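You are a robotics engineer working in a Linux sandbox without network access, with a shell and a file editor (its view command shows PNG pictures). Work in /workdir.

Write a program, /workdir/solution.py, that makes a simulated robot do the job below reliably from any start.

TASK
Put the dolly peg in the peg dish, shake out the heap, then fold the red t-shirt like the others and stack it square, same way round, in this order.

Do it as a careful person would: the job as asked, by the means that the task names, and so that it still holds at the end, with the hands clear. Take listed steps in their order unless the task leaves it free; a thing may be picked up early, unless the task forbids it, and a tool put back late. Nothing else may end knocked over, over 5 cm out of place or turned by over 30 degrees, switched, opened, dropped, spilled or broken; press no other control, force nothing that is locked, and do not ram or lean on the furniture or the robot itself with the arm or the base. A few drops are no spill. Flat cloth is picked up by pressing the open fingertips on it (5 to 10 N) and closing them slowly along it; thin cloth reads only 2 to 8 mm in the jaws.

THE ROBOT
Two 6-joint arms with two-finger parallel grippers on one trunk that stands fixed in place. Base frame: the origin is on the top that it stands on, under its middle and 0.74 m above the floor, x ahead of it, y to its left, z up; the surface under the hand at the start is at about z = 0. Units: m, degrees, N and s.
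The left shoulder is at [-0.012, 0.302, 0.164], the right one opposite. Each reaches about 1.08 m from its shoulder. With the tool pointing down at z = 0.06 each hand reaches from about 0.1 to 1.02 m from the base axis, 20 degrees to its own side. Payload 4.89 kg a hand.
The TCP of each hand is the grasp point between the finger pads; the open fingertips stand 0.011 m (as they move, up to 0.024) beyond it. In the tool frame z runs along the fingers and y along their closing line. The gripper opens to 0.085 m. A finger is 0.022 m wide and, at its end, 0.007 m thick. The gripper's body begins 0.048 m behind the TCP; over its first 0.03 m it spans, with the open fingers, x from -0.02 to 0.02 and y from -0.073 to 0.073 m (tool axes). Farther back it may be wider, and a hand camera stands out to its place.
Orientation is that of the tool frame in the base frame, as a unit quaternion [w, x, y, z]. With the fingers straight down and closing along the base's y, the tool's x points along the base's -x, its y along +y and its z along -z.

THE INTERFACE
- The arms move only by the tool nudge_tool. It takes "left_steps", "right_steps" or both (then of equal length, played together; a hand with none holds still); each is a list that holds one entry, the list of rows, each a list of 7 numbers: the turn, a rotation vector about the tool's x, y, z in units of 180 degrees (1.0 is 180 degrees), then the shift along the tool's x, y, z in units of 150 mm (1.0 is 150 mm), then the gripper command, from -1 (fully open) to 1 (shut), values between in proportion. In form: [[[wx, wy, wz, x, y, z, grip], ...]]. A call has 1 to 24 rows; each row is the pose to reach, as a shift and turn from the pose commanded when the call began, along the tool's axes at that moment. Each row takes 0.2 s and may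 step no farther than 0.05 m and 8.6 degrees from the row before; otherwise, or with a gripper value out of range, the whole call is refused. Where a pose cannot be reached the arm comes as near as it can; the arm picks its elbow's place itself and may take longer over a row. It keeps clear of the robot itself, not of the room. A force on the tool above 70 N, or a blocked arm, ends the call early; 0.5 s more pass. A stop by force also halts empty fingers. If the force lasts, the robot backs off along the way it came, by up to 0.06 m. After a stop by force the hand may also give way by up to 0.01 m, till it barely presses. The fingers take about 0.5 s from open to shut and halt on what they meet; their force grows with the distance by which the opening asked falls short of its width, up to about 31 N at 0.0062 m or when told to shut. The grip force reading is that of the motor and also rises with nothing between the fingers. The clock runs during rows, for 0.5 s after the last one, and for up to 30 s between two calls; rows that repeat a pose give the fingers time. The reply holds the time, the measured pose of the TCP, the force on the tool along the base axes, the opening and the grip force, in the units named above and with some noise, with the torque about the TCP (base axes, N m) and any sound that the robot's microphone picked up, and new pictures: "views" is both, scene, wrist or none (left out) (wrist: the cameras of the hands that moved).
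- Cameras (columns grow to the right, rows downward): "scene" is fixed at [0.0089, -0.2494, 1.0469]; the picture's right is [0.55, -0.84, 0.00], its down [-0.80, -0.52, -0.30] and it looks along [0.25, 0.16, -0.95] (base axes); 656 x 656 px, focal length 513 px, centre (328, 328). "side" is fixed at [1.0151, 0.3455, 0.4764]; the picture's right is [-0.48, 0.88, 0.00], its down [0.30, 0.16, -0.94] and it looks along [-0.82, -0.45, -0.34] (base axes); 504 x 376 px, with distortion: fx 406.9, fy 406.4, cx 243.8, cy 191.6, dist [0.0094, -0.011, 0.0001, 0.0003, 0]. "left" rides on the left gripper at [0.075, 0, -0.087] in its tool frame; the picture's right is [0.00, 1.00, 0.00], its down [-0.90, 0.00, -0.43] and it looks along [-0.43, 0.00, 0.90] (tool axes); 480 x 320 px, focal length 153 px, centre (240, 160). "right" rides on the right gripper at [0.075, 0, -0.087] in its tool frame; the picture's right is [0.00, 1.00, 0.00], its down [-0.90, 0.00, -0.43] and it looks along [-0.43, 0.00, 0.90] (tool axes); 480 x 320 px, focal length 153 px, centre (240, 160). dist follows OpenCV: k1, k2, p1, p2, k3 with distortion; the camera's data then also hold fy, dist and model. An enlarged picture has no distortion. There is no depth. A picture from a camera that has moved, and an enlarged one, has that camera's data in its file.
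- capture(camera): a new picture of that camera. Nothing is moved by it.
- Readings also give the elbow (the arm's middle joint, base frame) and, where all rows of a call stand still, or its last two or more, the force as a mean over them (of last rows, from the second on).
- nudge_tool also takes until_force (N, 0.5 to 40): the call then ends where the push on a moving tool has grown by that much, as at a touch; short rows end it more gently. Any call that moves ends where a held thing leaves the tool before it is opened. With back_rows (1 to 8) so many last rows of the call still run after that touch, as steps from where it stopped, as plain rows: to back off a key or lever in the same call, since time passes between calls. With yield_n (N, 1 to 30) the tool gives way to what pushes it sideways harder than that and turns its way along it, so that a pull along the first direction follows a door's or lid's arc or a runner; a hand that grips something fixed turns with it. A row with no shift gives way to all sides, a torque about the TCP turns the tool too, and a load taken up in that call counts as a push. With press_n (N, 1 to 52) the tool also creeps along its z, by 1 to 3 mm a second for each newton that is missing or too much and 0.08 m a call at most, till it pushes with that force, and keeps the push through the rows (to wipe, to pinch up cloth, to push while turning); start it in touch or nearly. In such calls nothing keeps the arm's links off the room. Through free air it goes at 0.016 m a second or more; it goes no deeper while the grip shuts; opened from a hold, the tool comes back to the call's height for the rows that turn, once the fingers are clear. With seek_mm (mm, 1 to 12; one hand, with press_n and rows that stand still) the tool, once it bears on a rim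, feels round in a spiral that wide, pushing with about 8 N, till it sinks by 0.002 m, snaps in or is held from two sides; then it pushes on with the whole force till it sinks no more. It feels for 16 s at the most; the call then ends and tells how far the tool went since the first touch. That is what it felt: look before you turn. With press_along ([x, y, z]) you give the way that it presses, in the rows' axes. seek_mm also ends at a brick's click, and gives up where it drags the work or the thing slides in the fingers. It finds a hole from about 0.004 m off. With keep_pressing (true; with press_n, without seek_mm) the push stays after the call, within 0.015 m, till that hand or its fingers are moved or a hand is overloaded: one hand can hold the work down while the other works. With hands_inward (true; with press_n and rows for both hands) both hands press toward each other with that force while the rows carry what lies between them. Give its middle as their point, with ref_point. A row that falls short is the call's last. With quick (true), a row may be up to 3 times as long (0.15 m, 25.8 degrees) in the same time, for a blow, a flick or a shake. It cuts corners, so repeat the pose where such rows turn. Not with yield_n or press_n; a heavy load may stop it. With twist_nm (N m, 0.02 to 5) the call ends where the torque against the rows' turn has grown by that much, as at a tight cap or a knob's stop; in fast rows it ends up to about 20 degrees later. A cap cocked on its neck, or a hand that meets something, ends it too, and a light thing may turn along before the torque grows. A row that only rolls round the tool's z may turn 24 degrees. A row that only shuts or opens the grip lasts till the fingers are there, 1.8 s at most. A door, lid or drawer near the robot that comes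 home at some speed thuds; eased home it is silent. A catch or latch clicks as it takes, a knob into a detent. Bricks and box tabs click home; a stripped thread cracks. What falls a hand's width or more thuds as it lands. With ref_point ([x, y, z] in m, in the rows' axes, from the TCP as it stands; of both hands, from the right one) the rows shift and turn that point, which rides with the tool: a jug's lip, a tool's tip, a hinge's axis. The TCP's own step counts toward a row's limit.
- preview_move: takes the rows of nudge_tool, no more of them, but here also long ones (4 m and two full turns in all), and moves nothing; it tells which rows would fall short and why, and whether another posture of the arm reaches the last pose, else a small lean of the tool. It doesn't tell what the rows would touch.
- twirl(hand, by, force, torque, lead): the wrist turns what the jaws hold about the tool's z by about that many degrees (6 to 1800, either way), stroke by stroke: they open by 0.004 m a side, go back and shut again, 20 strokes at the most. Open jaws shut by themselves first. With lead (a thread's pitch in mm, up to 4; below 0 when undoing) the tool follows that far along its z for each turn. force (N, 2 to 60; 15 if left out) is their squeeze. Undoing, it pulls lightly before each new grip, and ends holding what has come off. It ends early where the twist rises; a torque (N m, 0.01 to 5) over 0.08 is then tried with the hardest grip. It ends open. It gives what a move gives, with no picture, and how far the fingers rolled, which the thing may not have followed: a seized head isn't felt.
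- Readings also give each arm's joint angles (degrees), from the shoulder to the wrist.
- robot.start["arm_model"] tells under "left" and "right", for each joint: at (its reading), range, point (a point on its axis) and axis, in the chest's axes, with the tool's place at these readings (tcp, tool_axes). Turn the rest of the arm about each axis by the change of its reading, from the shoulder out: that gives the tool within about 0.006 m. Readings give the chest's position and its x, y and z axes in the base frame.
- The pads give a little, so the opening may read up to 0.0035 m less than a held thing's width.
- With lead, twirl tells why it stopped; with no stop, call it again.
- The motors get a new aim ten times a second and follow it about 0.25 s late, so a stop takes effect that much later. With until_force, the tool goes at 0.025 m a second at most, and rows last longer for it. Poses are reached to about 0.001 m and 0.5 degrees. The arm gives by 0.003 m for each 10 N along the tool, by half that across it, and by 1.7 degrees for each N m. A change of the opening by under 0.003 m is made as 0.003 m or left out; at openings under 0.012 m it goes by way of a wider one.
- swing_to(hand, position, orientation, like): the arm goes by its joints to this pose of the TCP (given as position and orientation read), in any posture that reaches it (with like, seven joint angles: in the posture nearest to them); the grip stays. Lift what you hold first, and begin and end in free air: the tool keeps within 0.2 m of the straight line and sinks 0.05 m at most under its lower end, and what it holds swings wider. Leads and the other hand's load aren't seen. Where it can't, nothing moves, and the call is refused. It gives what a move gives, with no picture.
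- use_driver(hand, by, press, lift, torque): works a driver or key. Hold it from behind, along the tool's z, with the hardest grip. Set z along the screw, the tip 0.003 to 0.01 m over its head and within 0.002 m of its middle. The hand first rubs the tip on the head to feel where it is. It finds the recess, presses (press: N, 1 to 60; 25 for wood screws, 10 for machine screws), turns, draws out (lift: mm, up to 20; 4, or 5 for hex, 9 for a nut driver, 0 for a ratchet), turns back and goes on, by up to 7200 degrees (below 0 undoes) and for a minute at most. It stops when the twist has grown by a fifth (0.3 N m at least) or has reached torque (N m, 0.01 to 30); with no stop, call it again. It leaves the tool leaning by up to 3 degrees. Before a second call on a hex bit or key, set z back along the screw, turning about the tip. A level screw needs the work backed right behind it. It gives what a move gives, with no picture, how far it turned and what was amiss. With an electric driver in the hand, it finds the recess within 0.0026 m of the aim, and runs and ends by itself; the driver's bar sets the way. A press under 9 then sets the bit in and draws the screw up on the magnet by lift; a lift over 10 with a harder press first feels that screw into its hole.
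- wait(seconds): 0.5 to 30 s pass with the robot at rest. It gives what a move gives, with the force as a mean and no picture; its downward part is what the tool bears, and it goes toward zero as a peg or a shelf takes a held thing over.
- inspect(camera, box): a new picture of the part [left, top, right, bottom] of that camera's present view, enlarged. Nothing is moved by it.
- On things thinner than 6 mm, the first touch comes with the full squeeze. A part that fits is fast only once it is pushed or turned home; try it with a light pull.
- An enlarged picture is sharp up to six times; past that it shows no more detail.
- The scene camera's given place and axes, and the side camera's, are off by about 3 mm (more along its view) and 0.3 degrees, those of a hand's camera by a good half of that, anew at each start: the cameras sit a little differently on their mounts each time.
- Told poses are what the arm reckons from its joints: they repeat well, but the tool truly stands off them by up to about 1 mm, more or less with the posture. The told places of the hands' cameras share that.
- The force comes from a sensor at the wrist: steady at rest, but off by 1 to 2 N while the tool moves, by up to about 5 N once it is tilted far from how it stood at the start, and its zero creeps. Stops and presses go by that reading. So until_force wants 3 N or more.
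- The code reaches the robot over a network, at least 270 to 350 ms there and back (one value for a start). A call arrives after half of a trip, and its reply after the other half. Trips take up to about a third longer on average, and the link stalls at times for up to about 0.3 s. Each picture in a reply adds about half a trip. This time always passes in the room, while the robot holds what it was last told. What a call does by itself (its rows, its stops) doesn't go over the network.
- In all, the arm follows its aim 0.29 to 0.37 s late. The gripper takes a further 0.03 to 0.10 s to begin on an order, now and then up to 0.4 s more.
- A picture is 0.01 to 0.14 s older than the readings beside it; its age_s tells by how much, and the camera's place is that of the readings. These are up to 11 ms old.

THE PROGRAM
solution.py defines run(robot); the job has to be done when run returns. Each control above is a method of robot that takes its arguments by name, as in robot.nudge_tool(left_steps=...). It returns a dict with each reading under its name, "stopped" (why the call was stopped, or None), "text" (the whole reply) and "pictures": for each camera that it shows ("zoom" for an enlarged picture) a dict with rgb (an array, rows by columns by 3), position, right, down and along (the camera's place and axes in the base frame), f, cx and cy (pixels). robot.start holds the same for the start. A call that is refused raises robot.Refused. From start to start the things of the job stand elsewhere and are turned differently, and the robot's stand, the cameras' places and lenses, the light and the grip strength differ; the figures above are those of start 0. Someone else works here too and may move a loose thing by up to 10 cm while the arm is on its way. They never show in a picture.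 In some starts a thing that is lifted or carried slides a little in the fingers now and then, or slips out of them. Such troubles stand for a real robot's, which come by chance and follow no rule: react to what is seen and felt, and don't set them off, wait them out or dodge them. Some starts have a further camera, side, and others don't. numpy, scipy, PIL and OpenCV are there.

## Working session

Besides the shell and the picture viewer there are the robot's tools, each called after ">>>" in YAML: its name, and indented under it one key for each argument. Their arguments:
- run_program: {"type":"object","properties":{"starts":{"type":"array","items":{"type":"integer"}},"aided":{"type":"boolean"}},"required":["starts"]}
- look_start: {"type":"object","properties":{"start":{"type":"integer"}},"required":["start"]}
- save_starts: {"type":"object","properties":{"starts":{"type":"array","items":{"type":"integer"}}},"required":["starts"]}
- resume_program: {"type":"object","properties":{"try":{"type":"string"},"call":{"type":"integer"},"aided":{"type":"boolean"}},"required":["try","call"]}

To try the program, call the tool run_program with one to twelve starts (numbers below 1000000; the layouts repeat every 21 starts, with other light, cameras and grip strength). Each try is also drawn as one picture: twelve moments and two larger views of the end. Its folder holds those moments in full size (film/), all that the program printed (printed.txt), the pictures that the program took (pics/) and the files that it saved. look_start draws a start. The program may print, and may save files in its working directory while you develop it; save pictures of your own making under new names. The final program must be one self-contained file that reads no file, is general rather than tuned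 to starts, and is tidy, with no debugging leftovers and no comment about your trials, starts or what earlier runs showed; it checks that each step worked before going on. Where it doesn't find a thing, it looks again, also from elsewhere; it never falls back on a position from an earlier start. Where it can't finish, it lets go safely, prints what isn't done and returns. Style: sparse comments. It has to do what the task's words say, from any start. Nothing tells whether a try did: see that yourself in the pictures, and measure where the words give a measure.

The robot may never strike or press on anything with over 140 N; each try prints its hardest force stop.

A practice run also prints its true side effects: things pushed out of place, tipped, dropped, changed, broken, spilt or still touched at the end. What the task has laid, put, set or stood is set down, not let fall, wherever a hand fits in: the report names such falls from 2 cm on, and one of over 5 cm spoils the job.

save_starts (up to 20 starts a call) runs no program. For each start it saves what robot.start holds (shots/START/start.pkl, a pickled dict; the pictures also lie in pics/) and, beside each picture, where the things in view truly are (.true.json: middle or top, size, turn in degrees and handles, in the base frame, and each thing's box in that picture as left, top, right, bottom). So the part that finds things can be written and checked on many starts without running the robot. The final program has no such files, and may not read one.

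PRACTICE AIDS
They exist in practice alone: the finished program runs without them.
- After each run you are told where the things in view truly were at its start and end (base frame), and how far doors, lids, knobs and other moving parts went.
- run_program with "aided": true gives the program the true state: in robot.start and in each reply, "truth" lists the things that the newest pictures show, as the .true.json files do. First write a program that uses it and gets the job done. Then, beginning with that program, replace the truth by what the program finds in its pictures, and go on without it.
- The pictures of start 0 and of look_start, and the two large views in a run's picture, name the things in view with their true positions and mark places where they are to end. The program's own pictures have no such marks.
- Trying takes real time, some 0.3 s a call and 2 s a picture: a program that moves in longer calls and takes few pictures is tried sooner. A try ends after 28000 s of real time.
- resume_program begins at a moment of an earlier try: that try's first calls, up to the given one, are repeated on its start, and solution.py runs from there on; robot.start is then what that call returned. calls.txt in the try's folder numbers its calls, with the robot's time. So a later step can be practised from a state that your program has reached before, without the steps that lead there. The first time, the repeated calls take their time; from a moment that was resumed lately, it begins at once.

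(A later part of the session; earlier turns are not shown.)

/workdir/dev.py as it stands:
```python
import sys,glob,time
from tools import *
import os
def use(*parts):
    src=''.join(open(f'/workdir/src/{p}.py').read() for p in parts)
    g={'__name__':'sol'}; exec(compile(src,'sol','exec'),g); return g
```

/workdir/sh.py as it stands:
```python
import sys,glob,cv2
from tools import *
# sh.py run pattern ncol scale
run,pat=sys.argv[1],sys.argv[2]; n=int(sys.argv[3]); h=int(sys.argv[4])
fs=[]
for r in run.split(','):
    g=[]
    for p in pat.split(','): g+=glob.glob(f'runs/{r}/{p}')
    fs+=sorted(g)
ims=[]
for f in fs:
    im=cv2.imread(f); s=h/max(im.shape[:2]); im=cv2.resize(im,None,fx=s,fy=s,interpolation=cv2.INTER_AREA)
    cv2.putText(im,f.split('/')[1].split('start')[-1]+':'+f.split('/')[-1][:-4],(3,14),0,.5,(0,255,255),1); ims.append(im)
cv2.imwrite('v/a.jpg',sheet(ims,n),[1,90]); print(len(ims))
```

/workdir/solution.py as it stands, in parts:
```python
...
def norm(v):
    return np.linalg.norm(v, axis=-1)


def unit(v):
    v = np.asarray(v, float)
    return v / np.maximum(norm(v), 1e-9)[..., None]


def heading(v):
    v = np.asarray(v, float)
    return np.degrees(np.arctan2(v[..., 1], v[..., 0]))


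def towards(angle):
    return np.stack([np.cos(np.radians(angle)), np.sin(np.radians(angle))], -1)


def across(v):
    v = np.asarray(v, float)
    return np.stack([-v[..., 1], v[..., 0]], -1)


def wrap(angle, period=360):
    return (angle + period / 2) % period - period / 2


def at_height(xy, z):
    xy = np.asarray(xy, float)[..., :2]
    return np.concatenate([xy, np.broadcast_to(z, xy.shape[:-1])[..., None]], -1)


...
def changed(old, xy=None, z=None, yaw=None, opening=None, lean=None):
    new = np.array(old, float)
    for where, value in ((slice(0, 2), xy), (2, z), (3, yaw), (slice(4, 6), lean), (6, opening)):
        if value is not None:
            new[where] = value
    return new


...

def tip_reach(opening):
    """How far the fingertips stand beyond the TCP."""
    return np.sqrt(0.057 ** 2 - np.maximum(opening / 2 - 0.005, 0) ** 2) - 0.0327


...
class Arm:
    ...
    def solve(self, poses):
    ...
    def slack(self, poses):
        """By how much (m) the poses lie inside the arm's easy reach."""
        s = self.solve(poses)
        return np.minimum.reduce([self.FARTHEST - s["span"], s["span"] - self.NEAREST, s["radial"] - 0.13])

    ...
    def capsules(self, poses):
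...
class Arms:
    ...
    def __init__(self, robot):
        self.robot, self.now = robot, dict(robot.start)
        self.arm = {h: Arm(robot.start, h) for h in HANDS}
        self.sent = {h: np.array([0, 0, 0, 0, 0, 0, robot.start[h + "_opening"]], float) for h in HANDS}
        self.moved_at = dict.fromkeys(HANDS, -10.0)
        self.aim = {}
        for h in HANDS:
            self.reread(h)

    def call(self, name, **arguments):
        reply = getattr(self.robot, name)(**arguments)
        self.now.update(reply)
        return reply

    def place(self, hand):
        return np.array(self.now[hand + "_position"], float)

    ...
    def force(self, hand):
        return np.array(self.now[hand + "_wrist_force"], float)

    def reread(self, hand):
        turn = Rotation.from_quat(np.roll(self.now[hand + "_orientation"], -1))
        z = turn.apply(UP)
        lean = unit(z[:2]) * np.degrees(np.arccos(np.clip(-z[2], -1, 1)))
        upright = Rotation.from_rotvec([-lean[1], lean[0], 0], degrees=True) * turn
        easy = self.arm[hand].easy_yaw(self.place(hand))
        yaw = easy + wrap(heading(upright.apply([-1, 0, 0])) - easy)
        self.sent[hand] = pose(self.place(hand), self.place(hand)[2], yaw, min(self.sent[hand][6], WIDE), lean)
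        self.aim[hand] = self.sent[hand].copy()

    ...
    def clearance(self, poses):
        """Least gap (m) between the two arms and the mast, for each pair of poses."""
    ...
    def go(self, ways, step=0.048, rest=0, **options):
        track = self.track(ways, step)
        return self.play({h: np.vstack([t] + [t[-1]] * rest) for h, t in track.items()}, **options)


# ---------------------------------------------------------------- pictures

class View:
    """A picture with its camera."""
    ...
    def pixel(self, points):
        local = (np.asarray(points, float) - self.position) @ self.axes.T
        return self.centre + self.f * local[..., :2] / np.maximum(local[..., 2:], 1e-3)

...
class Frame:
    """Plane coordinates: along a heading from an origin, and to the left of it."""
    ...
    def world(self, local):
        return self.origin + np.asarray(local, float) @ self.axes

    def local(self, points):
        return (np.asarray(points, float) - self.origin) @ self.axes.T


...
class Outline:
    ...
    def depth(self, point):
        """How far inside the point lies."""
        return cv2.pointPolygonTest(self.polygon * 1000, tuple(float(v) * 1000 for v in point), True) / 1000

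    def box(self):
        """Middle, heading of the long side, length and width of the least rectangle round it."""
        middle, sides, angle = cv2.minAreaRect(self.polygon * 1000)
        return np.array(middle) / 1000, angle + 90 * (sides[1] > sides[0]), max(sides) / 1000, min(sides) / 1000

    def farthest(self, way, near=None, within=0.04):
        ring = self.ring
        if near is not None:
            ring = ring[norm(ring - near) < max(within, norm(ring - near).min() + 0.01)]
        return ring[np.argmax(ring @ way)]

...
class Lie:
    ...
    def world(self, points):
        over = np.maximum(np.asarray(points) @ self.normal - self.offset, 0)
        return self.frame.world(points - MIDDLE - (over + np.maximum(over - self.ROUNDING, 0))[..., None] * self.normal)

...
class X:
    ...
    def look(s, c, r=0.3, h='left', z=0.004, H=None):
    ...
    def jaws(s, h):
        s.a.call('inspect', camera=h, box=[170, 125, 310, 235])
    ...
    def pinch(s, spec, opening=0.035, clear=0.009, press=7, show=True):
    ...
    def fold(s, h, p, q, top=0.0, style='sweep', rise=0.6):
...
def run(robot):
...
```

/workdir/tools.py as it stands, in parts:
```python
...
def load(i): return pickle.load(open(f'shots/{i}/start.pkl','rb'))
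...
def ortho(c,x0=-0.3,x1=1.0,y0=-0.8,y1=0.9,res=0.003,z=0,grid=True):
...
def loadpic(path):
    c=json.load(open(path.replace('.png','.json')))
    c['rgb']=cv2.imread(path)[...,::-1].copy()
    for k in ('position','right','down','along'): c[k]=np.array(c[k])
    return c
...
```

```bash
cd /workdir; cat > mock.py <<'E'
from dev import *
from scipy.spatial.transform import Rotation as R
from scipy.spatial import Delaunay
import scipy.sparse as sp
from scipy.sparse.csgraph import shortest_path
G=use('a_head','b_arms','c_view','d_shirt'); norm,unit,towards,across,at_height,Frame,View=[G[k] for k in 'norm unit towards across at_height Frame View'.split()]
class Refused(Exception): pass
class Cloth:
    def __init__(s,rng):
        P=G['PATTERN']; o=G['Outline'](P); B=[]
        for a,b in zip(P,np.roll(P,-1,0)):
            n=max(1,int(round(norm(b-a)/.022))); B+=[a+(b-a)*k/n for k in range(n)]
        I=[(x,y+.011*(i%2)) for i,x in enumerate(np.arange(0,.44,.019)) for y in np.arange(-.242,.24,.022)]
        U=np.array(B+[p for p in I if o.depth(p)>.011]); T=Delaunay(U).simplices
        T=T[[o.depth(U[t].mean(0))>.001 for t in T]]
        E=np.unique(np.sort(np.vstack([T[:,[0,1]],T[:,[1,2]],T[:,[0,2]]]),1),axis=0)
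        s.U,s.T,s.E=U,T,E; s.L=norm(U[E[:,0]]-U[E[:,1]]); n=len(U)
        s.D=sp.csr_matrix((np.r_[np.ones(len(E)),-np.ones(len(E))],(np.r_[np.arange(len(E)),np.arange(len(E))],E.T.ravel())),(len(E),n))
        s.Dt=(sp.diags(1.5/np.asarray(abs(s.D).sum(0)).ravel())@s.D.T).tocsr()
        d=norm(U[:,None]-U); s.geo=shortest_path(np.where(d<.06,d,0))
        s.X=at_height(U,0); s.V=0*s.X; s.rng=rng; s.held={}; s.still=0
    def step(s,grips,floor,n=8,dt=.025):
        if not s.held and s.still>3: return
        s.still=0 if s.held else s.still+1
        for k in range(n):
            X0=s.X; X=X0+(s.V*.7+[0,0,-4*dt])*dt+s.rng.normal(0,1e-4,X0.shape)*[.2,.2,1]
            fl=floor(X0[:,:2]); pins=[]
            for h,(ids,off) in s.held.items():
                a,b=grips[h]; pins.append((ids,a+(b-a)*(k+1)/n+off))
            for it in range(14):
                d=s.D@X; l=np.sqrt((d*d).sum(1))+1e-9
                X=X-s.Dt@(d*(1-s.L/l)[:,None])*.9
                if it%5==0:
                    for ids,p in pins:
                        r=X-p[0]; l=norm(r)+1e-9; X=p[0]+r*np.minimum(1,s.geo[ids[0]]*1.01/l)[:,None]
                for ids,p in pins: X[ids]=p
                pen=np.maximum(fl-X[:,2],0); X[:,2]+=pen
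                m=X[:,:2]-X0[:,:2]; X[:,:2]-=m*np.minimum(1,.8*pen/(norm(m)+1e-9))[:,None]
            s.V=(X-X0)/dt; s.X=X
class Mock:
    Refused=Refused
    def __init__(s,i,lay,flat=None,seed=0,verbose=True):
        st=load(i); s.rng=np.random.default_rng(seed+i); s.lay=lay; s.t=0; s.n=0; s.warn=[]; s.verbose=verbose; s.cloth_t=0
        s.p={h:np.array(st[h+'_position'],float) for h in ('left','right')}
        s.R={h:R.from_quat(np.roll(st[h+'_orientation'],-1)) for h in s.p}; s.o={h:.085 for h in s.p}
        s.scene=st['pictures']['scene']; s.c=Cloth(s.rng); s.pegheld=None; s.frames=[]; s.st=st
        s.start=st; s.A=G['Arms'](s); c=s.c
        if flat: c.X=at_height(Frame(flat[:2],flat[2]).world((c.U-G['MIDDLE'])*(1,flat[3])),0)
        else:
            c.X=at_height(Frame(lay['heap'],s.rng.uniform(0,360)).world(c.U-G['MIDDLE']),0); k=s.rng.integers(len(c.U)); c.held={'left':([k],np.zeros((1,3)))}
            way=np.vstack([np.linspace(c.X[k],[*lay['heap'],.55],14),np.linspace([*lay['heap'],.55],[*lay['heap'],.02],24)+s.rng.normal(0,.015,(24,3))])
            for a,b in zip(way,way[1:]): c.step({'left':(a,b)},lambda p:0*p[:,0])
            c.held={}
            for _ in range(5): c.step({},lambda p:0*p[:,0])
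        s.start={**st,**s.reply(),'pictures':{k:s.render(k) for k in ('scene','left','right')}}
    def w(s,t):
        s.warn.append((s.n,t))
        if s.verbose: print('   MOCK',s.n,t)
    def floor(s,p):
        l=np.abs(Frame(s.lay['pile'][:2],s.lay['pile'][2]).local(p)); return .05*((l[:,0]<.115)&(l[:,1]<.095))
    def reply(s,stopped=None,text=''):
        s.n+=1; r=dict(time_s=round(s.t,1),stopped=stopped,text=text,pictures={})
        for h in s.p:
            o=s.o[h] if s.o[h]>.016 else .016 if s.pegheld and s.pegheld[0]==h else max(s.o[h],.003*(h in s.c.held))
            r.update({h+'_position':s.p[h].round(4).tolist(),h+'_orientation':np.roll(s.R[h].as_quat(),1).tolist(),h+'_opening':o,h+'_wrist_force':[0,0,0],h+'_grasp_force':0})
        return r
    def poses(s):
        s.A.now.update(s.reply()); s.n-=1
        for h in s.p: s.A.sent[h][6]=s.o[h]; s.A.reread(h)
        return s.A.sent
    def nudge_tool(s,left_steps=None,right_steps=None,quick=False,press_n=None,until_force=None,views=None,**kw):
        rows={h:np.array(v[0]) for h,v in (('left',left_steps),('right',right_steps)) if v}
        n=len(next(iter(rows.values()))); assert 1<=n<=24 and all(len(r)==n for r in rows.values())
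        goal={h:(s.p[h]+s.R[h].apply(r[:,3:6]*.15),s.R[h]*R.from_rotvec(r[:,:3]*np.pi),(1-r[:,6])/2*.085) for h,r in rows.items()}
        for h,r in rows.items():
            k=3 if quick else 1; q=R.from_rotvec(np.vstack([[0,0,0],r[:,:3]])*np.pi)
            if norm(np.diff(np.vstack([[0,0,0],r[:,3:6]]),axis=0)).max()*.15>.05*k or np.degrees((q[:-1].inv()*q[1:]).magnitude()).max()>8.6*k or abs(r[:,6]).max()>1: raise Refused('row')
        stopped=None; c=s.c; sink=dict.fromkeys(rows,0)
        for k in range(n):
            tip=lambda h:s.p[h]+s.R[h].apply([0,0,.02]); old={h:tip(h) for h in s.p}
            for h,(P,Q,O) in goal.items():
                s.R[h]=Q[k]; s.p[h]=P[k].copy(); was=s.o[h]; s.o[h]=O[k]
                ground=s.floor(P[k][None,:2])[0]; low=P[k][2]+Q[k].apply([0,0,G['tip_reach'](O[k])])[2]-abs(Q[k].apply([0,1,0])[2])*O[k]/2-ground
                if press_n and low<.08: s.p[h][2]-=low-.002
                elif low<-.002 and not until_force: s.w('%s tips %.3f under'%(h,low))
                elif low<.002 and until_force and P[k][2]<old[h][2]+.02: s.p[h][2]-=low; stopped='the force on the tool changed by as much as was asked'
                if O[k]<.012<=was:
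                    l=s.R[h].inv().apply(c.X-tip(h)); ids=np.nonzero((abs(l[:,0])<.014)&(abs(l[:,1])<was/2)&(l[:,2]<.012))[0]
                    if len(ids): ids=ids[np.argsort(norm(l[ids]))]; c.held[h]=(ids,(c.X[ids]-tip(h))*.3); old[h]=tip(h)
                    elif norm(s.p[h][:2]-s.lay['peg'][:2])<.02 and s.p[h][2]<.04: s.pegheld=(h,s.lay['peg'][2]-s.poses()[h][3])
                if O[k]>.012: c.held.pop(h,None)
                if O[k]>.018 and s.pegheld and s.pegheld[0]==h: s.pegheld=None
            if s.pegheld: h=s.pegheld[0]; s.lay['peg']=[*s.p[h][:2],s.poses()[h][3]+s.pegheld[1]]
            c.step({h:(old[h],tip(h)) for h in s.p},s.floor); s.t+=.2; s.cloth_t+=.2*(c.still<4)
            ps=s.poses(); gap=s.A.clearance({})[0]
            if gap<0: s.w('gap %.3f'%gap)
            for h in rows:
                if s.A.arm[h].slack(ps[h])[0]<-.02: s.w(h+' reach')
                if abs(ps[h][3]-s.A.arm[h].solve(ps[h])['swing'][0])>170: s.w(h+' twist')
            if len(c.held)==2:
                over=norm(tip('left')-tip('right'))-c.geo[np.ix_(c.held['left'][0],c.held['right'][0])].min()
                if until_force and over>0: stopped='the force on the tool changed by as much as was asked'
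                if over>.05: s.w('overstretched %.3f'%over)
            if stopped: break
        if not c.held and c.still==4:
            off=[p for p in c.X if G['Outline'](s.lay['table']).depth(p[:2])<-.04] if s.n%3==0 else []
            if off: s.w('over edge %d'%len(off))
        s.t+=.8
        return s.reply(stopped)
    def wait(s,seconds): s.t+=seconds; return s.reply()
    def cam(s,name):
        if name in('scene','side'): return {k:s.scene[k] for k in s.scene if k!='rgb'},(656,656)
        q=s.R[name]
        return dict(position=s.p[name]+q.apply([.075,0,-.087]),right=q.apply([0,1,0]),down=q.apply(unit([-.9,0,-.43])),along=q.apply(unit([-.43,0,.9])),f=153,cx=240,cy=160),(480,320)
    def render(s,name,box=None):
        c,(W,H)=s.cam(name)
        if box is not None:
            assert all(isinstance(b,int) for b in box) and 0<=box[0]<box[2]<=W and 0<=box[1]<box[3]<=H,box
            k=min(W/(box[2]-box[0]),H/(box[3]-box[1])); c.update(f=c['f']*k,cx=W/2+(c['cx']-(box[0]+box[2])/2)*k,cy=H/2+(c['cy']-(box[1]+box[3])/2)*k)
        im=np.full((H,W,3),(150,135,120),np.uint8); c['rgb']=im; v=View(c); L=s.lay
        def px(P): return np.int32(np.clip(v.pixel(P),-2e4,2e4)*16)
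        def poly(P,col,z=None):
            P=P if z is None else at_height(P,z); d=(P-v.position)@v.axes[2]
            if d.max()<.03: return
            if d.min()<.03:
                Q=[]
                for a,b,u,w in zip(P,np.roll(P,-1,0),d-.03,np.roll(d,-1)-.03):
                    if u>0: Q.append(a)
                    if u*w<0: Q.append(a+(b-a)*u/(u-w))
                P=np.array(Q)
            cv2.fillPoly(im,[px(P)],col,shift=4)
        rect=lambda q,a,b:Frame(q[:2],q[2]).world(np.array([[1,1],[1,-1],[-1,-1],[-1,1]])*(a/2,b/2))
        poly(L['table'],(95,125,150),0); poly(rect(L['pile'],.246,.216),(150,100,60),.008); poly(rect(L['pile'],.229,.189),(20,50,80),.028); poly(rect(L['pile'],.229,.189),(160,130,35),.045)
        arc=lambda a,b:np.c_[-a*np.cos(np.linspace(-1.4,1.4,16)),b*np.sin(np.linspace(-1.4,1.4,16))]
        for a,b in((.05,.05),(.064,.062)): cv2.polylines(im,[px(at_height(Frame(L['pile'][:2],L['pile'][2]).world(arc(a,b)+[.11,0]),.048))],False,(120,95,25),2,shift=4)
        if 'board' in L: poly(rect(L['board'],.251,.072),(75,100,80),.008)
        poly(rect(L['dish'],.125,.066),(190,190,185),.03); poly(rect(L['peg'],.097,.016),(190,165,120),.016+(s.p[s.pegheld[0]][2]-.016 if s.pegheld else 0))
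        X=s.c.X
        for t in s.c.T: poly(X[t],(150,55,48))
        k=np.argmin(norm(s.c.U[s.c.T].mean(1)-[.37,0])); t=s.c.T[k]; a,b=s.c.U[t[1:]]-s.c.U[t[0]]
        if np.cross(X[t[1]]-X[t[0]],X[t[2]]-X[t[0]])@(v.position-X[t[0]])*(a[0]*b[1]-a[1]*b[0])>0:
            from scipy.interpolate import LinearNDInterpolator as LI
            for a,b in((.05,.048),(.064,.06)): cv2.polylines(im,[px(np.nan_to_num(LI(s.c.U,X)(arc(a,b)+[.428,0])))],False,(105,38,33),2,shift=4)
        ps=s.poses()
        for h in s.p:
            A,B=s.A.arm[h].capsules(ps[h])
            for j,(a,b,r) in enumerate(zip(A[0],B[0],G['Arm'].RADII)):
                if h==name and j>6: continue
                for p in np.linspace(a,b,14):
                    d=(p-v.position)@v.axes[2]
                    if d>.08: cv2.circle(im,tuple(int(t) for t in px(p)),int(16*v.f*r*.9/d),(110,150,180) if j<4 else (50,50,50),-1,shift=4)
        if name in s.p: poly(s.p[name]+s.R[name].apply([[0,.02+s.o[name]/2,.015],[0,-.02-s.o[name]/2,.015],[.02,-.08,-.07],[.02,.08,-.07]]),(15,15,15))
        c['rgb']=np.clip(im+s.rng.normal(0,2,im.shape),0,255).astype(np.uint8); s.t+=.4
        return c
    def capture(s,camera): return {**s.reply(),'pictures':{camera:s.render(camera)}}
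    def inspect(s,camera,box):
        p=s.render(camera,box); s.frames.append((s.n,p)); return {**s.reply(),'pictures':{'zoom':p}}
    def sheet(s,n=6,last=24):
        ims=[]
        for k,p in s.frames[-last:]:
            im=cv2.resize(p['rgb'][...,::-1],(300,int(300*p['rgb'].shape[0]/p['rgb'].shape[1]))); cv2.putText(im,str(k),(3,14),0,.5,(0,255,255),1); ims.append(im)
        cv2.imwrite('v/a.jpg',sheet(ims,n))
LAY1=dict(table=np.array([[.7,.57],[.7,-.93],[-.1,-.93],[-.1,.57]]),pile=[.555,-.202,181],dish=[.308,-.205,62],peg=[.31,-.331,-28],heap=[.359,.355])
if __name__=='__main__':
    import solution
    m=Mock(169,LAY1,flat=(.45,.23,-3,-1)); t=time.time()
    try: solution.run(m)
    finally: print(time.time()-t,m.t); m.sheet(6,30)
E
cat src/{a_head,b_arms,c_view,d_shirt,x_model,x2,e6}.py > solution.py; python3 mock.py
```

```text
look [ 0.441  0.231 86.801  0.462  0.431] []
gap 0.162 [array([0., 0.]), array([0., 0.])]
pinched r1 s10.2 ([0.617, 0.346, 0.026], np.float64(0.0), 0.003) ([0.604, 0.097, 0.026], np.float64(0.0), 0.003)
look [0.492 0.192 0.442 0.331 0.319] []
fit 0.5576568713024925 [ 0.48541919  0.20677777 95.49545476  0.          1.        ]
gap 0.175 [array([0., 0.]), array([0., 0.])]
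pinched r1 s33.0 ([0.346, 0.247, 0.026], np.float64(0.0), 0.003) ([0.509, -0.444, 0.35], np.float64(0.0), np.float64(0.022))
look [0.497 0.191 0.086 0.317 0.315] []
gap 0.122 [array([0., 0.]), array([0., 0.])]
pinched r2 s49.2 ([0.509, 0.444, 0.35], np.float64(0.0), np.float64(0.022)) ([0.349, 0.063, 0.026], np.float64(0.0), 0.003)
look [  0.53    0.169 107.715   0.315   0.303] []
gap 0.111 [array([5., 6.]), array([0., 0.])]
pinched r2 s66.6 ([0.509, 0.444, 0.35], np.float64(0.0), np.float64(0.022)) ([0.642, 0.294, 0.026], np.float64(0.0), 0.003)
look [  0.493   0.169 113.624   0.313   0.239] []
gap 0.157 [array([0., 0.]), array([0., 0.])]
pinched r2 s84.0 ([0.509, 0.444, 0.35], np.float64(0.0), np.float64(0.022)) ([0.642, 0.09, 0.026], np.float64(0.0), 0.003)
look [  0.49    0.152 103.823   0.313   0.231] []
2.6161906719207764 94.8000000000005
```

View /workdir/v/a.jpg

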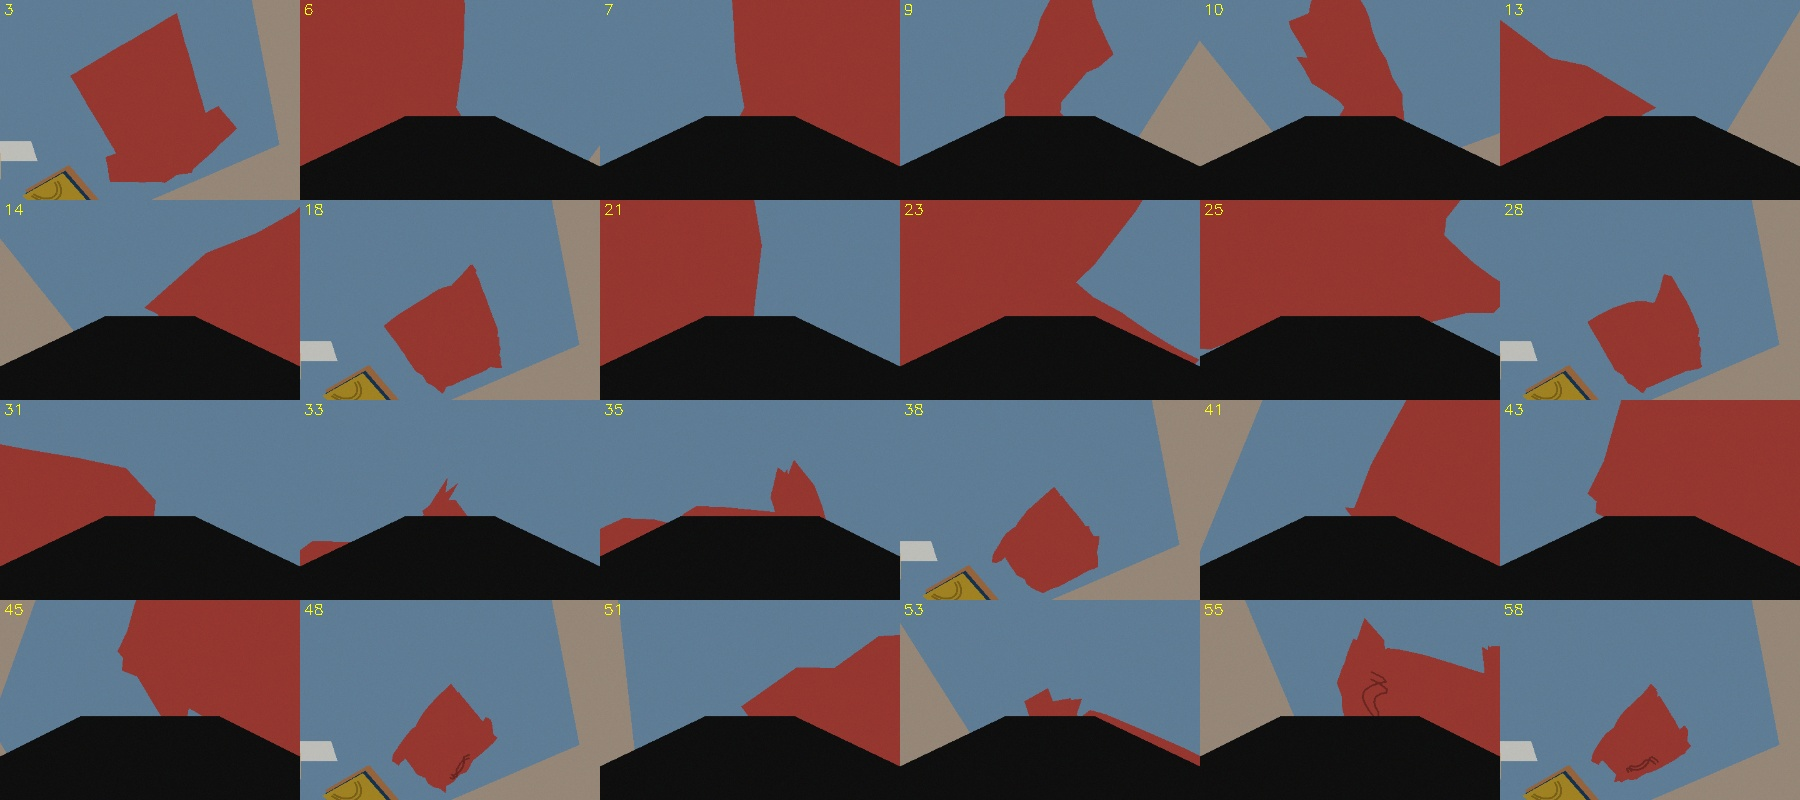

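>>> resume_program:
  try: "008_start169"
  call: 31
  aided: true

```text
start 169: the program ran to its end; ended at 200 s after 58 calls; force stops 0; side effects: none; picture: runs/009_start169/film.png
truly, at the start (base frame, m): dolly peg middle [0.31, -0.331, 0.016], turned -28.0 degrees; peg dish top [0.308, -0.205, 0.012], turned 62.0 degrees; red t-shirt middle [0.359, 0.355, 0.032], its own corners (two of the hem, then the upper outer ends) [[0.377, 0.361, 0.021], [0.358, 0.369, 0.001], [0.331, 0.298, 0.001], [0.349, 0.462, 0.007]], the middle of its top edge [0.297, 0.367, 0.001], 20% lying open; folded yellow t-shirt middle [0.555, -0.202, 0.039], turned 91.0 degrees; folded blue t-shirt middle [0.556, -0.194, 0.018], turned 89.0 degrees; linen board middle [0.556, -0.197, 0.004], turned 90.0 degrees; peg board middle [0.337, -0.208, 0.004], turned 81.0 degrees; peg dish middle [0.308, -0.205, 0.02], turned 62.0 degrees
truly, at the end (base frame, m): dolly peg middle [0.31, -0.331, 0.016], turned -28.0 degrees; peg dish top [0.308, -0.205, 0.012], turned 62.0 degrees; red t-shirt middle [0.498, 0.191, 0.009], its own corners (two of the hem, then the upper outer ends) [[0.278, 0.149, 0.007], [0.289, 0.209, 0.007], [0.573, 0.171, 0.007], [0.594, 0.217, 0.03]], the middle of its top edge [0.699, 0.182, 0.002], 51% lying open; folded yellow t-shirt middle [0.555, -0.202, 0.039], turned 91.0 degrees; folded blue t-shirt middle [0.556, -0.194, 0.018], turned 89.0 degrees; linen board middle [0.556, -0.197, 0.004], turned 90.0 degrees
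look [ 0.448  0.239 87.688  0.431  0.414] [{'own_corners': [[0.268, 0.077, 0.029], [0.263, 0.379, 0.013], [0.557, 0.436, 0.005], [0.564, 0.071, 0.017]], 'neck': [0.644, 0.207, 0.002], 'lies_open': 0.88, 'top_z': 0.03}]
gap 0.163 [array([0., 0.]), array([0., 0.])]
pinched r17 s107.6 ([0.608, 0.34, 0.026], np.float64(7.0), 0.004) ([0.6, 0.092, 0.027], np.float64(7.7), 0.0024)
look [ 0.502  0.182 87.624  0.446  0.434] [{'own_corners': [[0.281, 0.044, 0.012], [0.293, 0.358, 0.012], [0.595, 0.382, 0.01], [0.585, -0.04, 0.003]], 'neck': [0.712, 0.18, -0.002], 'lies_open': 0.95, 'top_z': 0.027}]
fit 0.07785855915399868 [5.09738857e-01 1.91772052e-01 3.56670289e+02 0.00000000e+00
 1.00000000e+00]
gap 0.17 [array([0., 0.]), array([0., 0.])]
pinched r93 s132.3 ([0.6, 0.393, 0.027], np.float64(6.8), 0.0032) ([0.508, -0.444, 0.346], np.float64(-0.2), 0.0224)
look [4.93000e-01 1.31000e-01 1.73594e+02 4.48000e-01 3.29000e-01] [{'own_corners': [[0.281, 0.044, 0.012], [0.287, 0.301, 0.007], [0.584, 0.165, 0.009], [0.585, -0.04, 0.003]], 'neck': [0.712, 0.18, -0.002], 'lies_open': 0.78, 'top_z': 0.029}]
gap 0.036 [array([0., 0.]), array([0., 0.])]
pinched r134 s151.2 ([0.509, 0.444, 0.347], np.float64(-0.4), 0.0221) ([0.303, 0.31, 0.027], np.float64(8.1), 0.0045)
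look [4.9300e-01 1.2600e-01 1.7685e+02 4.3700e-01 3.3600e-01] [{'own_corners': [[0.275, 0.043, 0.012], [0.292, 0.21, 0.01], [0.576, 0.171, 0.009], [0.582, -0.041, 0.003]], 'neck': [0.703, 0.185, 0.002], 'lies_open': 0.73, 'top_z': 0.032}]
gap 0.157 [array([0., 0.]), array([0., 0.])]
pinched r169 s168.6 ([0.509, 0.443, 0.347], np.float64(-0.1), 0.0221) ([0.574, -0.034, 0.026], np.float64(8.1), 0.0024)
look [0.489 0.188 2.213 0.443 0.202] [{'own_corners': [[0.266, 0.123, 0.015], [0.292, 0.21, 0.01], [0.574, 0.172, 0.007], [0.596, 0.218, 0.03]], 'neck': [0.7, 0.18, 0.002], 'lies_open': 0.54, 'top_z': 0.034}]
gap 0.113 [array([0., 0.]), array([0., 0.])]
pinched r215 s188.3 ([0.509, 0.444, 0.347], np.float64(-0.4), 0.0221) ([0.289, 0.087, 0.028], np.float64(7.6), 0.004)
look [  0.494   0.192 178.51    0.432   0.195] [{'own_corners': [[0.278, 0.149, 0.007], [0.289, 0.209, 0.007], [0.573, 0.171, 0.007], [0.594, 0.217, 0.03]], 'neck': [0.699, 0.182, 0.002], 'lies_open': 0.51, 'top_z': 0.032}]
```

```bash
cd /workdir; ls runs/009_start169/pics | grep zoom.png | tr '\n' ' '; python3 sh.py 009_start169 'pics/*zoom.png,pics/0[4-9]*side.png' 5 400
```

```text
045_zoom.png 049_zoom.png 053_zoom.png 054_zoom.png 056_zoom.png 057_zoom.png 061_zoom.png 062_zoom.png 067_zoom.png 070_zoom.png 073_zoom.png 075_zoom.png 079_zoom.png 083_zoom.png 085_zoom.png 088_zoom.png 091_zoom.png 095_zoom.png 097_zoom.png 100_zoom.png 103_zoom.png 107_zoom.png 109_zoom.png 111_zoom.png 115_zoom.png 26
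```

View /workdir/v/a.jpg

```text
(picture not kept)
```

```bash
cd /workdir; cat > top.py <<'E'
import sys,glob
from tools import *
# top.py run n1,n2 cols res box
r=sys.argv[1]; box=[float(v) for v in sys.argv[5].split(',')]; ims=[]
for n in sys.argv[2].split(','):
    f=glob.glob(f'runs/{r}/pics/{int(n):03d}_*.png')[0]
    im=ortho(loadpic(f),*box,res=float(sys.argv[4]),z=float(sys.argv[6]) if len(sys.argv)>6 else 0.008,grid=False); im=np.clip(im*1.35,0,255).astype(np.uint8)
    cv2.putText(im,n,(3,14),0,.5,(0,255,255),1); ims.append(im)
cv2.imwrite('v/a.jpg',sheet(ims,int(sys.argv[3])),[1,90])
E
python3 top.py 009_start169 67,79,91,103,115 5 0.0014 0.22,0.74,-0.08,0.46; tail -3 runs/009_start169/calls.txt
```

```text
87 199.0 s nudge_tool
88 199.5 s capture
89 200.1 s inspect
```

View /workdir/v/a.jpg

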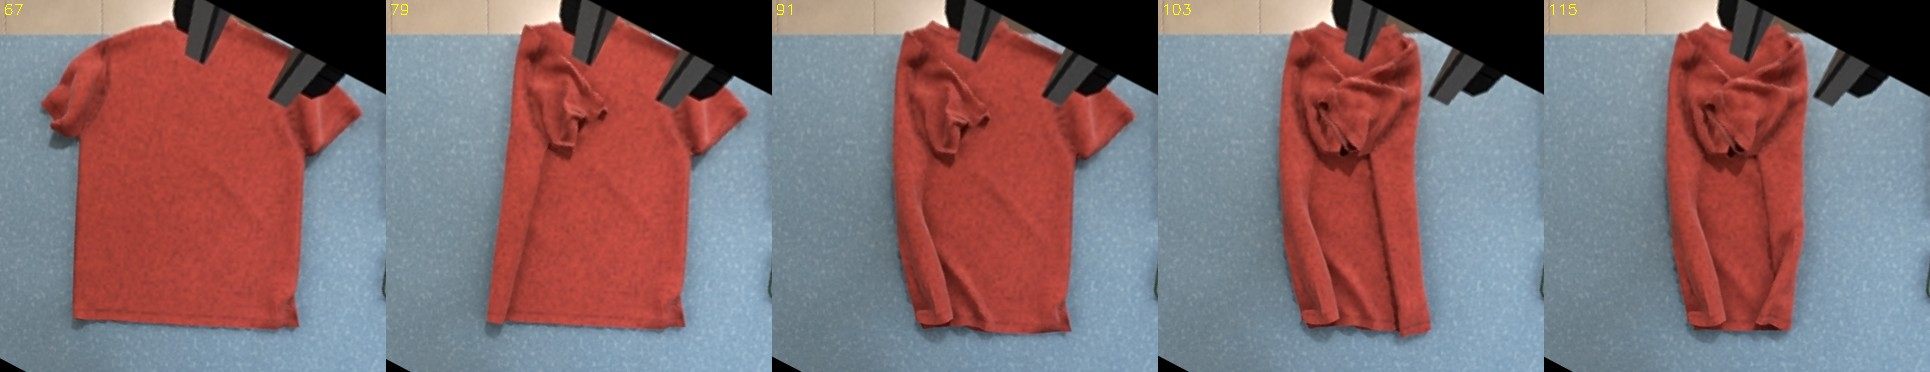

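```bash
cd /workdir; cat > src/e7.py <<'E'
def run(robot):
    e = X(robot); a = e.a
    o = e.look([0.52, 0.19], 0.28, z=0.008)
    mid, ang, L, W = o.box()
    u = towards(wrap(ang, 180)); n = across(u)
    hem = o.farthest(-u, mid - u * L / 2, 0.03)
    hem = mid + u * ((hem - mid) @ u)
    nape = o.ring[np.argmin(norm(o.ring - (mid + u * L / 2)))]
    print(hem, nape)
    h = 'left'
    e.pinch({h: (nape - 0.009 * u, u)})
    e.fold(h, nape - 0.009 * u, hem + 0.009 * u, 0.008, 'lean', 0.7)
    a.call('capture', camera='side')
    o = e.look(hem + 0.1 * u, 0.17, z=0.012, H=0.4)
    p = o.ring[np.argmin(norm(o.ring - hem + 0.02 * u))]
    h = 'right'
    e.pinch({h: (p + 0.014 * u, u)}, opening=0.05, clear=0.02)
    q = a.aim[h]
    P, d = np.array([0.555, -0.202]), towards(181)
    yaw = q[3] + wrap(heading(d) - heading(-u))
    a.go({h: [changed(q, q[:2] + 0.05 * u, 0.15), changed(q, q[:2] + 0.14 * u, 0.33)]})
    a.go({h: [changed(q, P - d * 0.135, 0.33, yaw)]}, rest=3)
    uv = View(robot.capture(camera='side')['pictures']['side']).pixel(a.place(h) - [0, 0, 0.15])
    a.call('inspect', camera='side', box=[int(np.clip(v, 0, m)) for v, m in zip((*(uv - [130, 100]), *(uv + [130, 100])), (503, 375, 503, 375))])
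    end = P + d * (0.115 - 0.016 - 0.004)
    q = a.aim[h]
    way = [changed(q, P - d * 0.13, 0.29), changed(q, P - d * 0.07, 0.235, lean=-d * 10), changed(q, P + d * 0.03, 0.15, lean=-d * 25), changed(q, end + d * 0.015, 0.09, lean=-d * 40)]
    a.go({h: way}, step=0.03, rest=1)
    e.jaws(h)
    q = a.aim[h]
    a.go({h: [changed(q, opening=0.024), changed(q, opening=0.024), changed(q, q[:2] + d * 0.03, 0.108, opening=0.024), changed(q, q[:2] + d * 0.04, 0.18, opening=0.024)]}, step=0.03)
    e.look(P, 0.17, 'right', 0.06, H=0.42)
    uv = View(robot.capture(camera='side')['pictures']['side']).pixel([*P, 0.05])
    a.call('inspect', camera='side', box=[int(np.clip(v, 0, m)) for v, m in zip((*(uv - [80, 60]), *(uv + [80, 60])), (503, 375, 503, 375))])
E
cat src/{a_head,b_arms,c_view,d_shirt,x_model,x2,e7}.py > solution.py; python3 -m pyflakes solution.py 2>&1 | head
```

```text
python3.13: No module named pyflakes
```

>>> resume_program:
  try: "009_start169"
  call: 89
  aided: true

```text
start 169: the program ran to its end; ended at 252 s after 29 calls; force stops 0; side effects: none; picture: runs/010_start169/film.png
truly, at the start (base frame, m): dolly peg middle [0.31, -0.331, 0.016], turned -28.0 degrees; peg dish top [0.308, -0.205, 0.012], turned 62.0 degrees; red t-shirt middle [0.359, 0.355, 0.032], its own corners (two of the hem, then the upper outer ends) [[0.377, 0.361, 0.021], [0.358, 0.369, 0.001], [0.331, 0.298, 0.001], [0.349, 0.462, 0.007]], the middle of its top edge [0.297, 0.367, 0.001], 20% lying open; folded yellow t-shirt middle [0.555, -0.202, 0.039], turned 91.0 degrees; folded blue t-shirt middle [0.556, -0.194, 0.018], turned 89.0 degrees; linen board middle [0.556, -0.197, 0.004], turned 90.0 degrees; peg board middle [0.337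, -0.208, 0.004], turned 81.0 degrees; peg dish middle [0.308, -0.205, 0.02], turned 62.0 degrees
truly, at the end (base frame, m): dolly peg middle [0.31, -0.331, 0.016], turned -28.0 degrees; peg dish top [0.308, -0.205, 0.012], turned 62.0 degrees; red t-shirt middle [0.608, -0.14, 0.055], its own corners (two of the hem, then the upper outer ends) [[0.551, -0.026, 0.006], [0.611, -0.013, 0.006], [0.636, -0.125, 0.064], [0.582, -0.169, 0.064]], the middle of its top edge [0.454, -0.201, 0.063], 31% lying open; folded yellow t-shirt middle [0.555, -0.202, 0.039], turned 91.0 degrees; folded blue t-shirt middle [0.556, -0.194, 0.018], turned 89.0 degrees; linen board middle [0.556, -0.197, 0.004], turned 90.0 degrees; peg board middle [0.337, -0.208, 0.004], turned 81.0 degrees; peg dish middle [0.308, -0.205, 0.02], turned 62.0 degrees
look [  0.493   0.193 178.497   0.428   0.194] [{'own_corners': [[0.278, 0.149, 0.007], [0.289, 0.209, 0.007], [0.573, 0.171, 0.007], [0.594, 0.217, 0.03]], 'neck': [0.699, 0.182, 0.002], 'lies_open': 0.51, 'top_z': 0.032}]
[0.27853751 0.19846245] [0.69216016 0.1854502 ]
gap 0.175 [array([0., 0.]), array([0., 0.])]
pinched r18 s210.1 ([0.683, 0.185, 0.026], np.float64(6.0), 0.0029) ([0.509, -0.443, 0.349], np.float64(-0.5), 0.0216)
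look [  0.383   0.2   176.907   0.21    0.2  ] [{'own_corners': [[0.284, 0.149, 0.007], [0.295, 0.211, 0.006], [0.429, 0.181, 0.021], [0.448, 0.185, 0.026]], 'neck': [0.289, 0.202, 0.014], 'lies_open': 0.25, 'top_z': 0.06}]
gap 0.069 [array([0., 0.]), array([0., 0.])]
pinched r79 s231.8 ([0.51, 0.444, 0.347], np.float64(-0.4), 0.0224) ([0.29, 0.198, 0.028], np.float64(6.9), 0.0016)
look [ 0.58  -0.137 70.472  0.238  0.203] [{'own_corners': [[0.551, -0.026, 0.006], [0.611, -0.013, 0.006], [0.636, -0.125, 0.064], [0.582, -0.169, 0.064]], 'neck': [0.454, -0.201, 0.063], 'lies_open': 0.31, 'top_z': 0.106}]
```

```bash
cd /workdir; python3 sh.py 010_start169 'pics/*zoom.png' 3 600
```

```text
11
```

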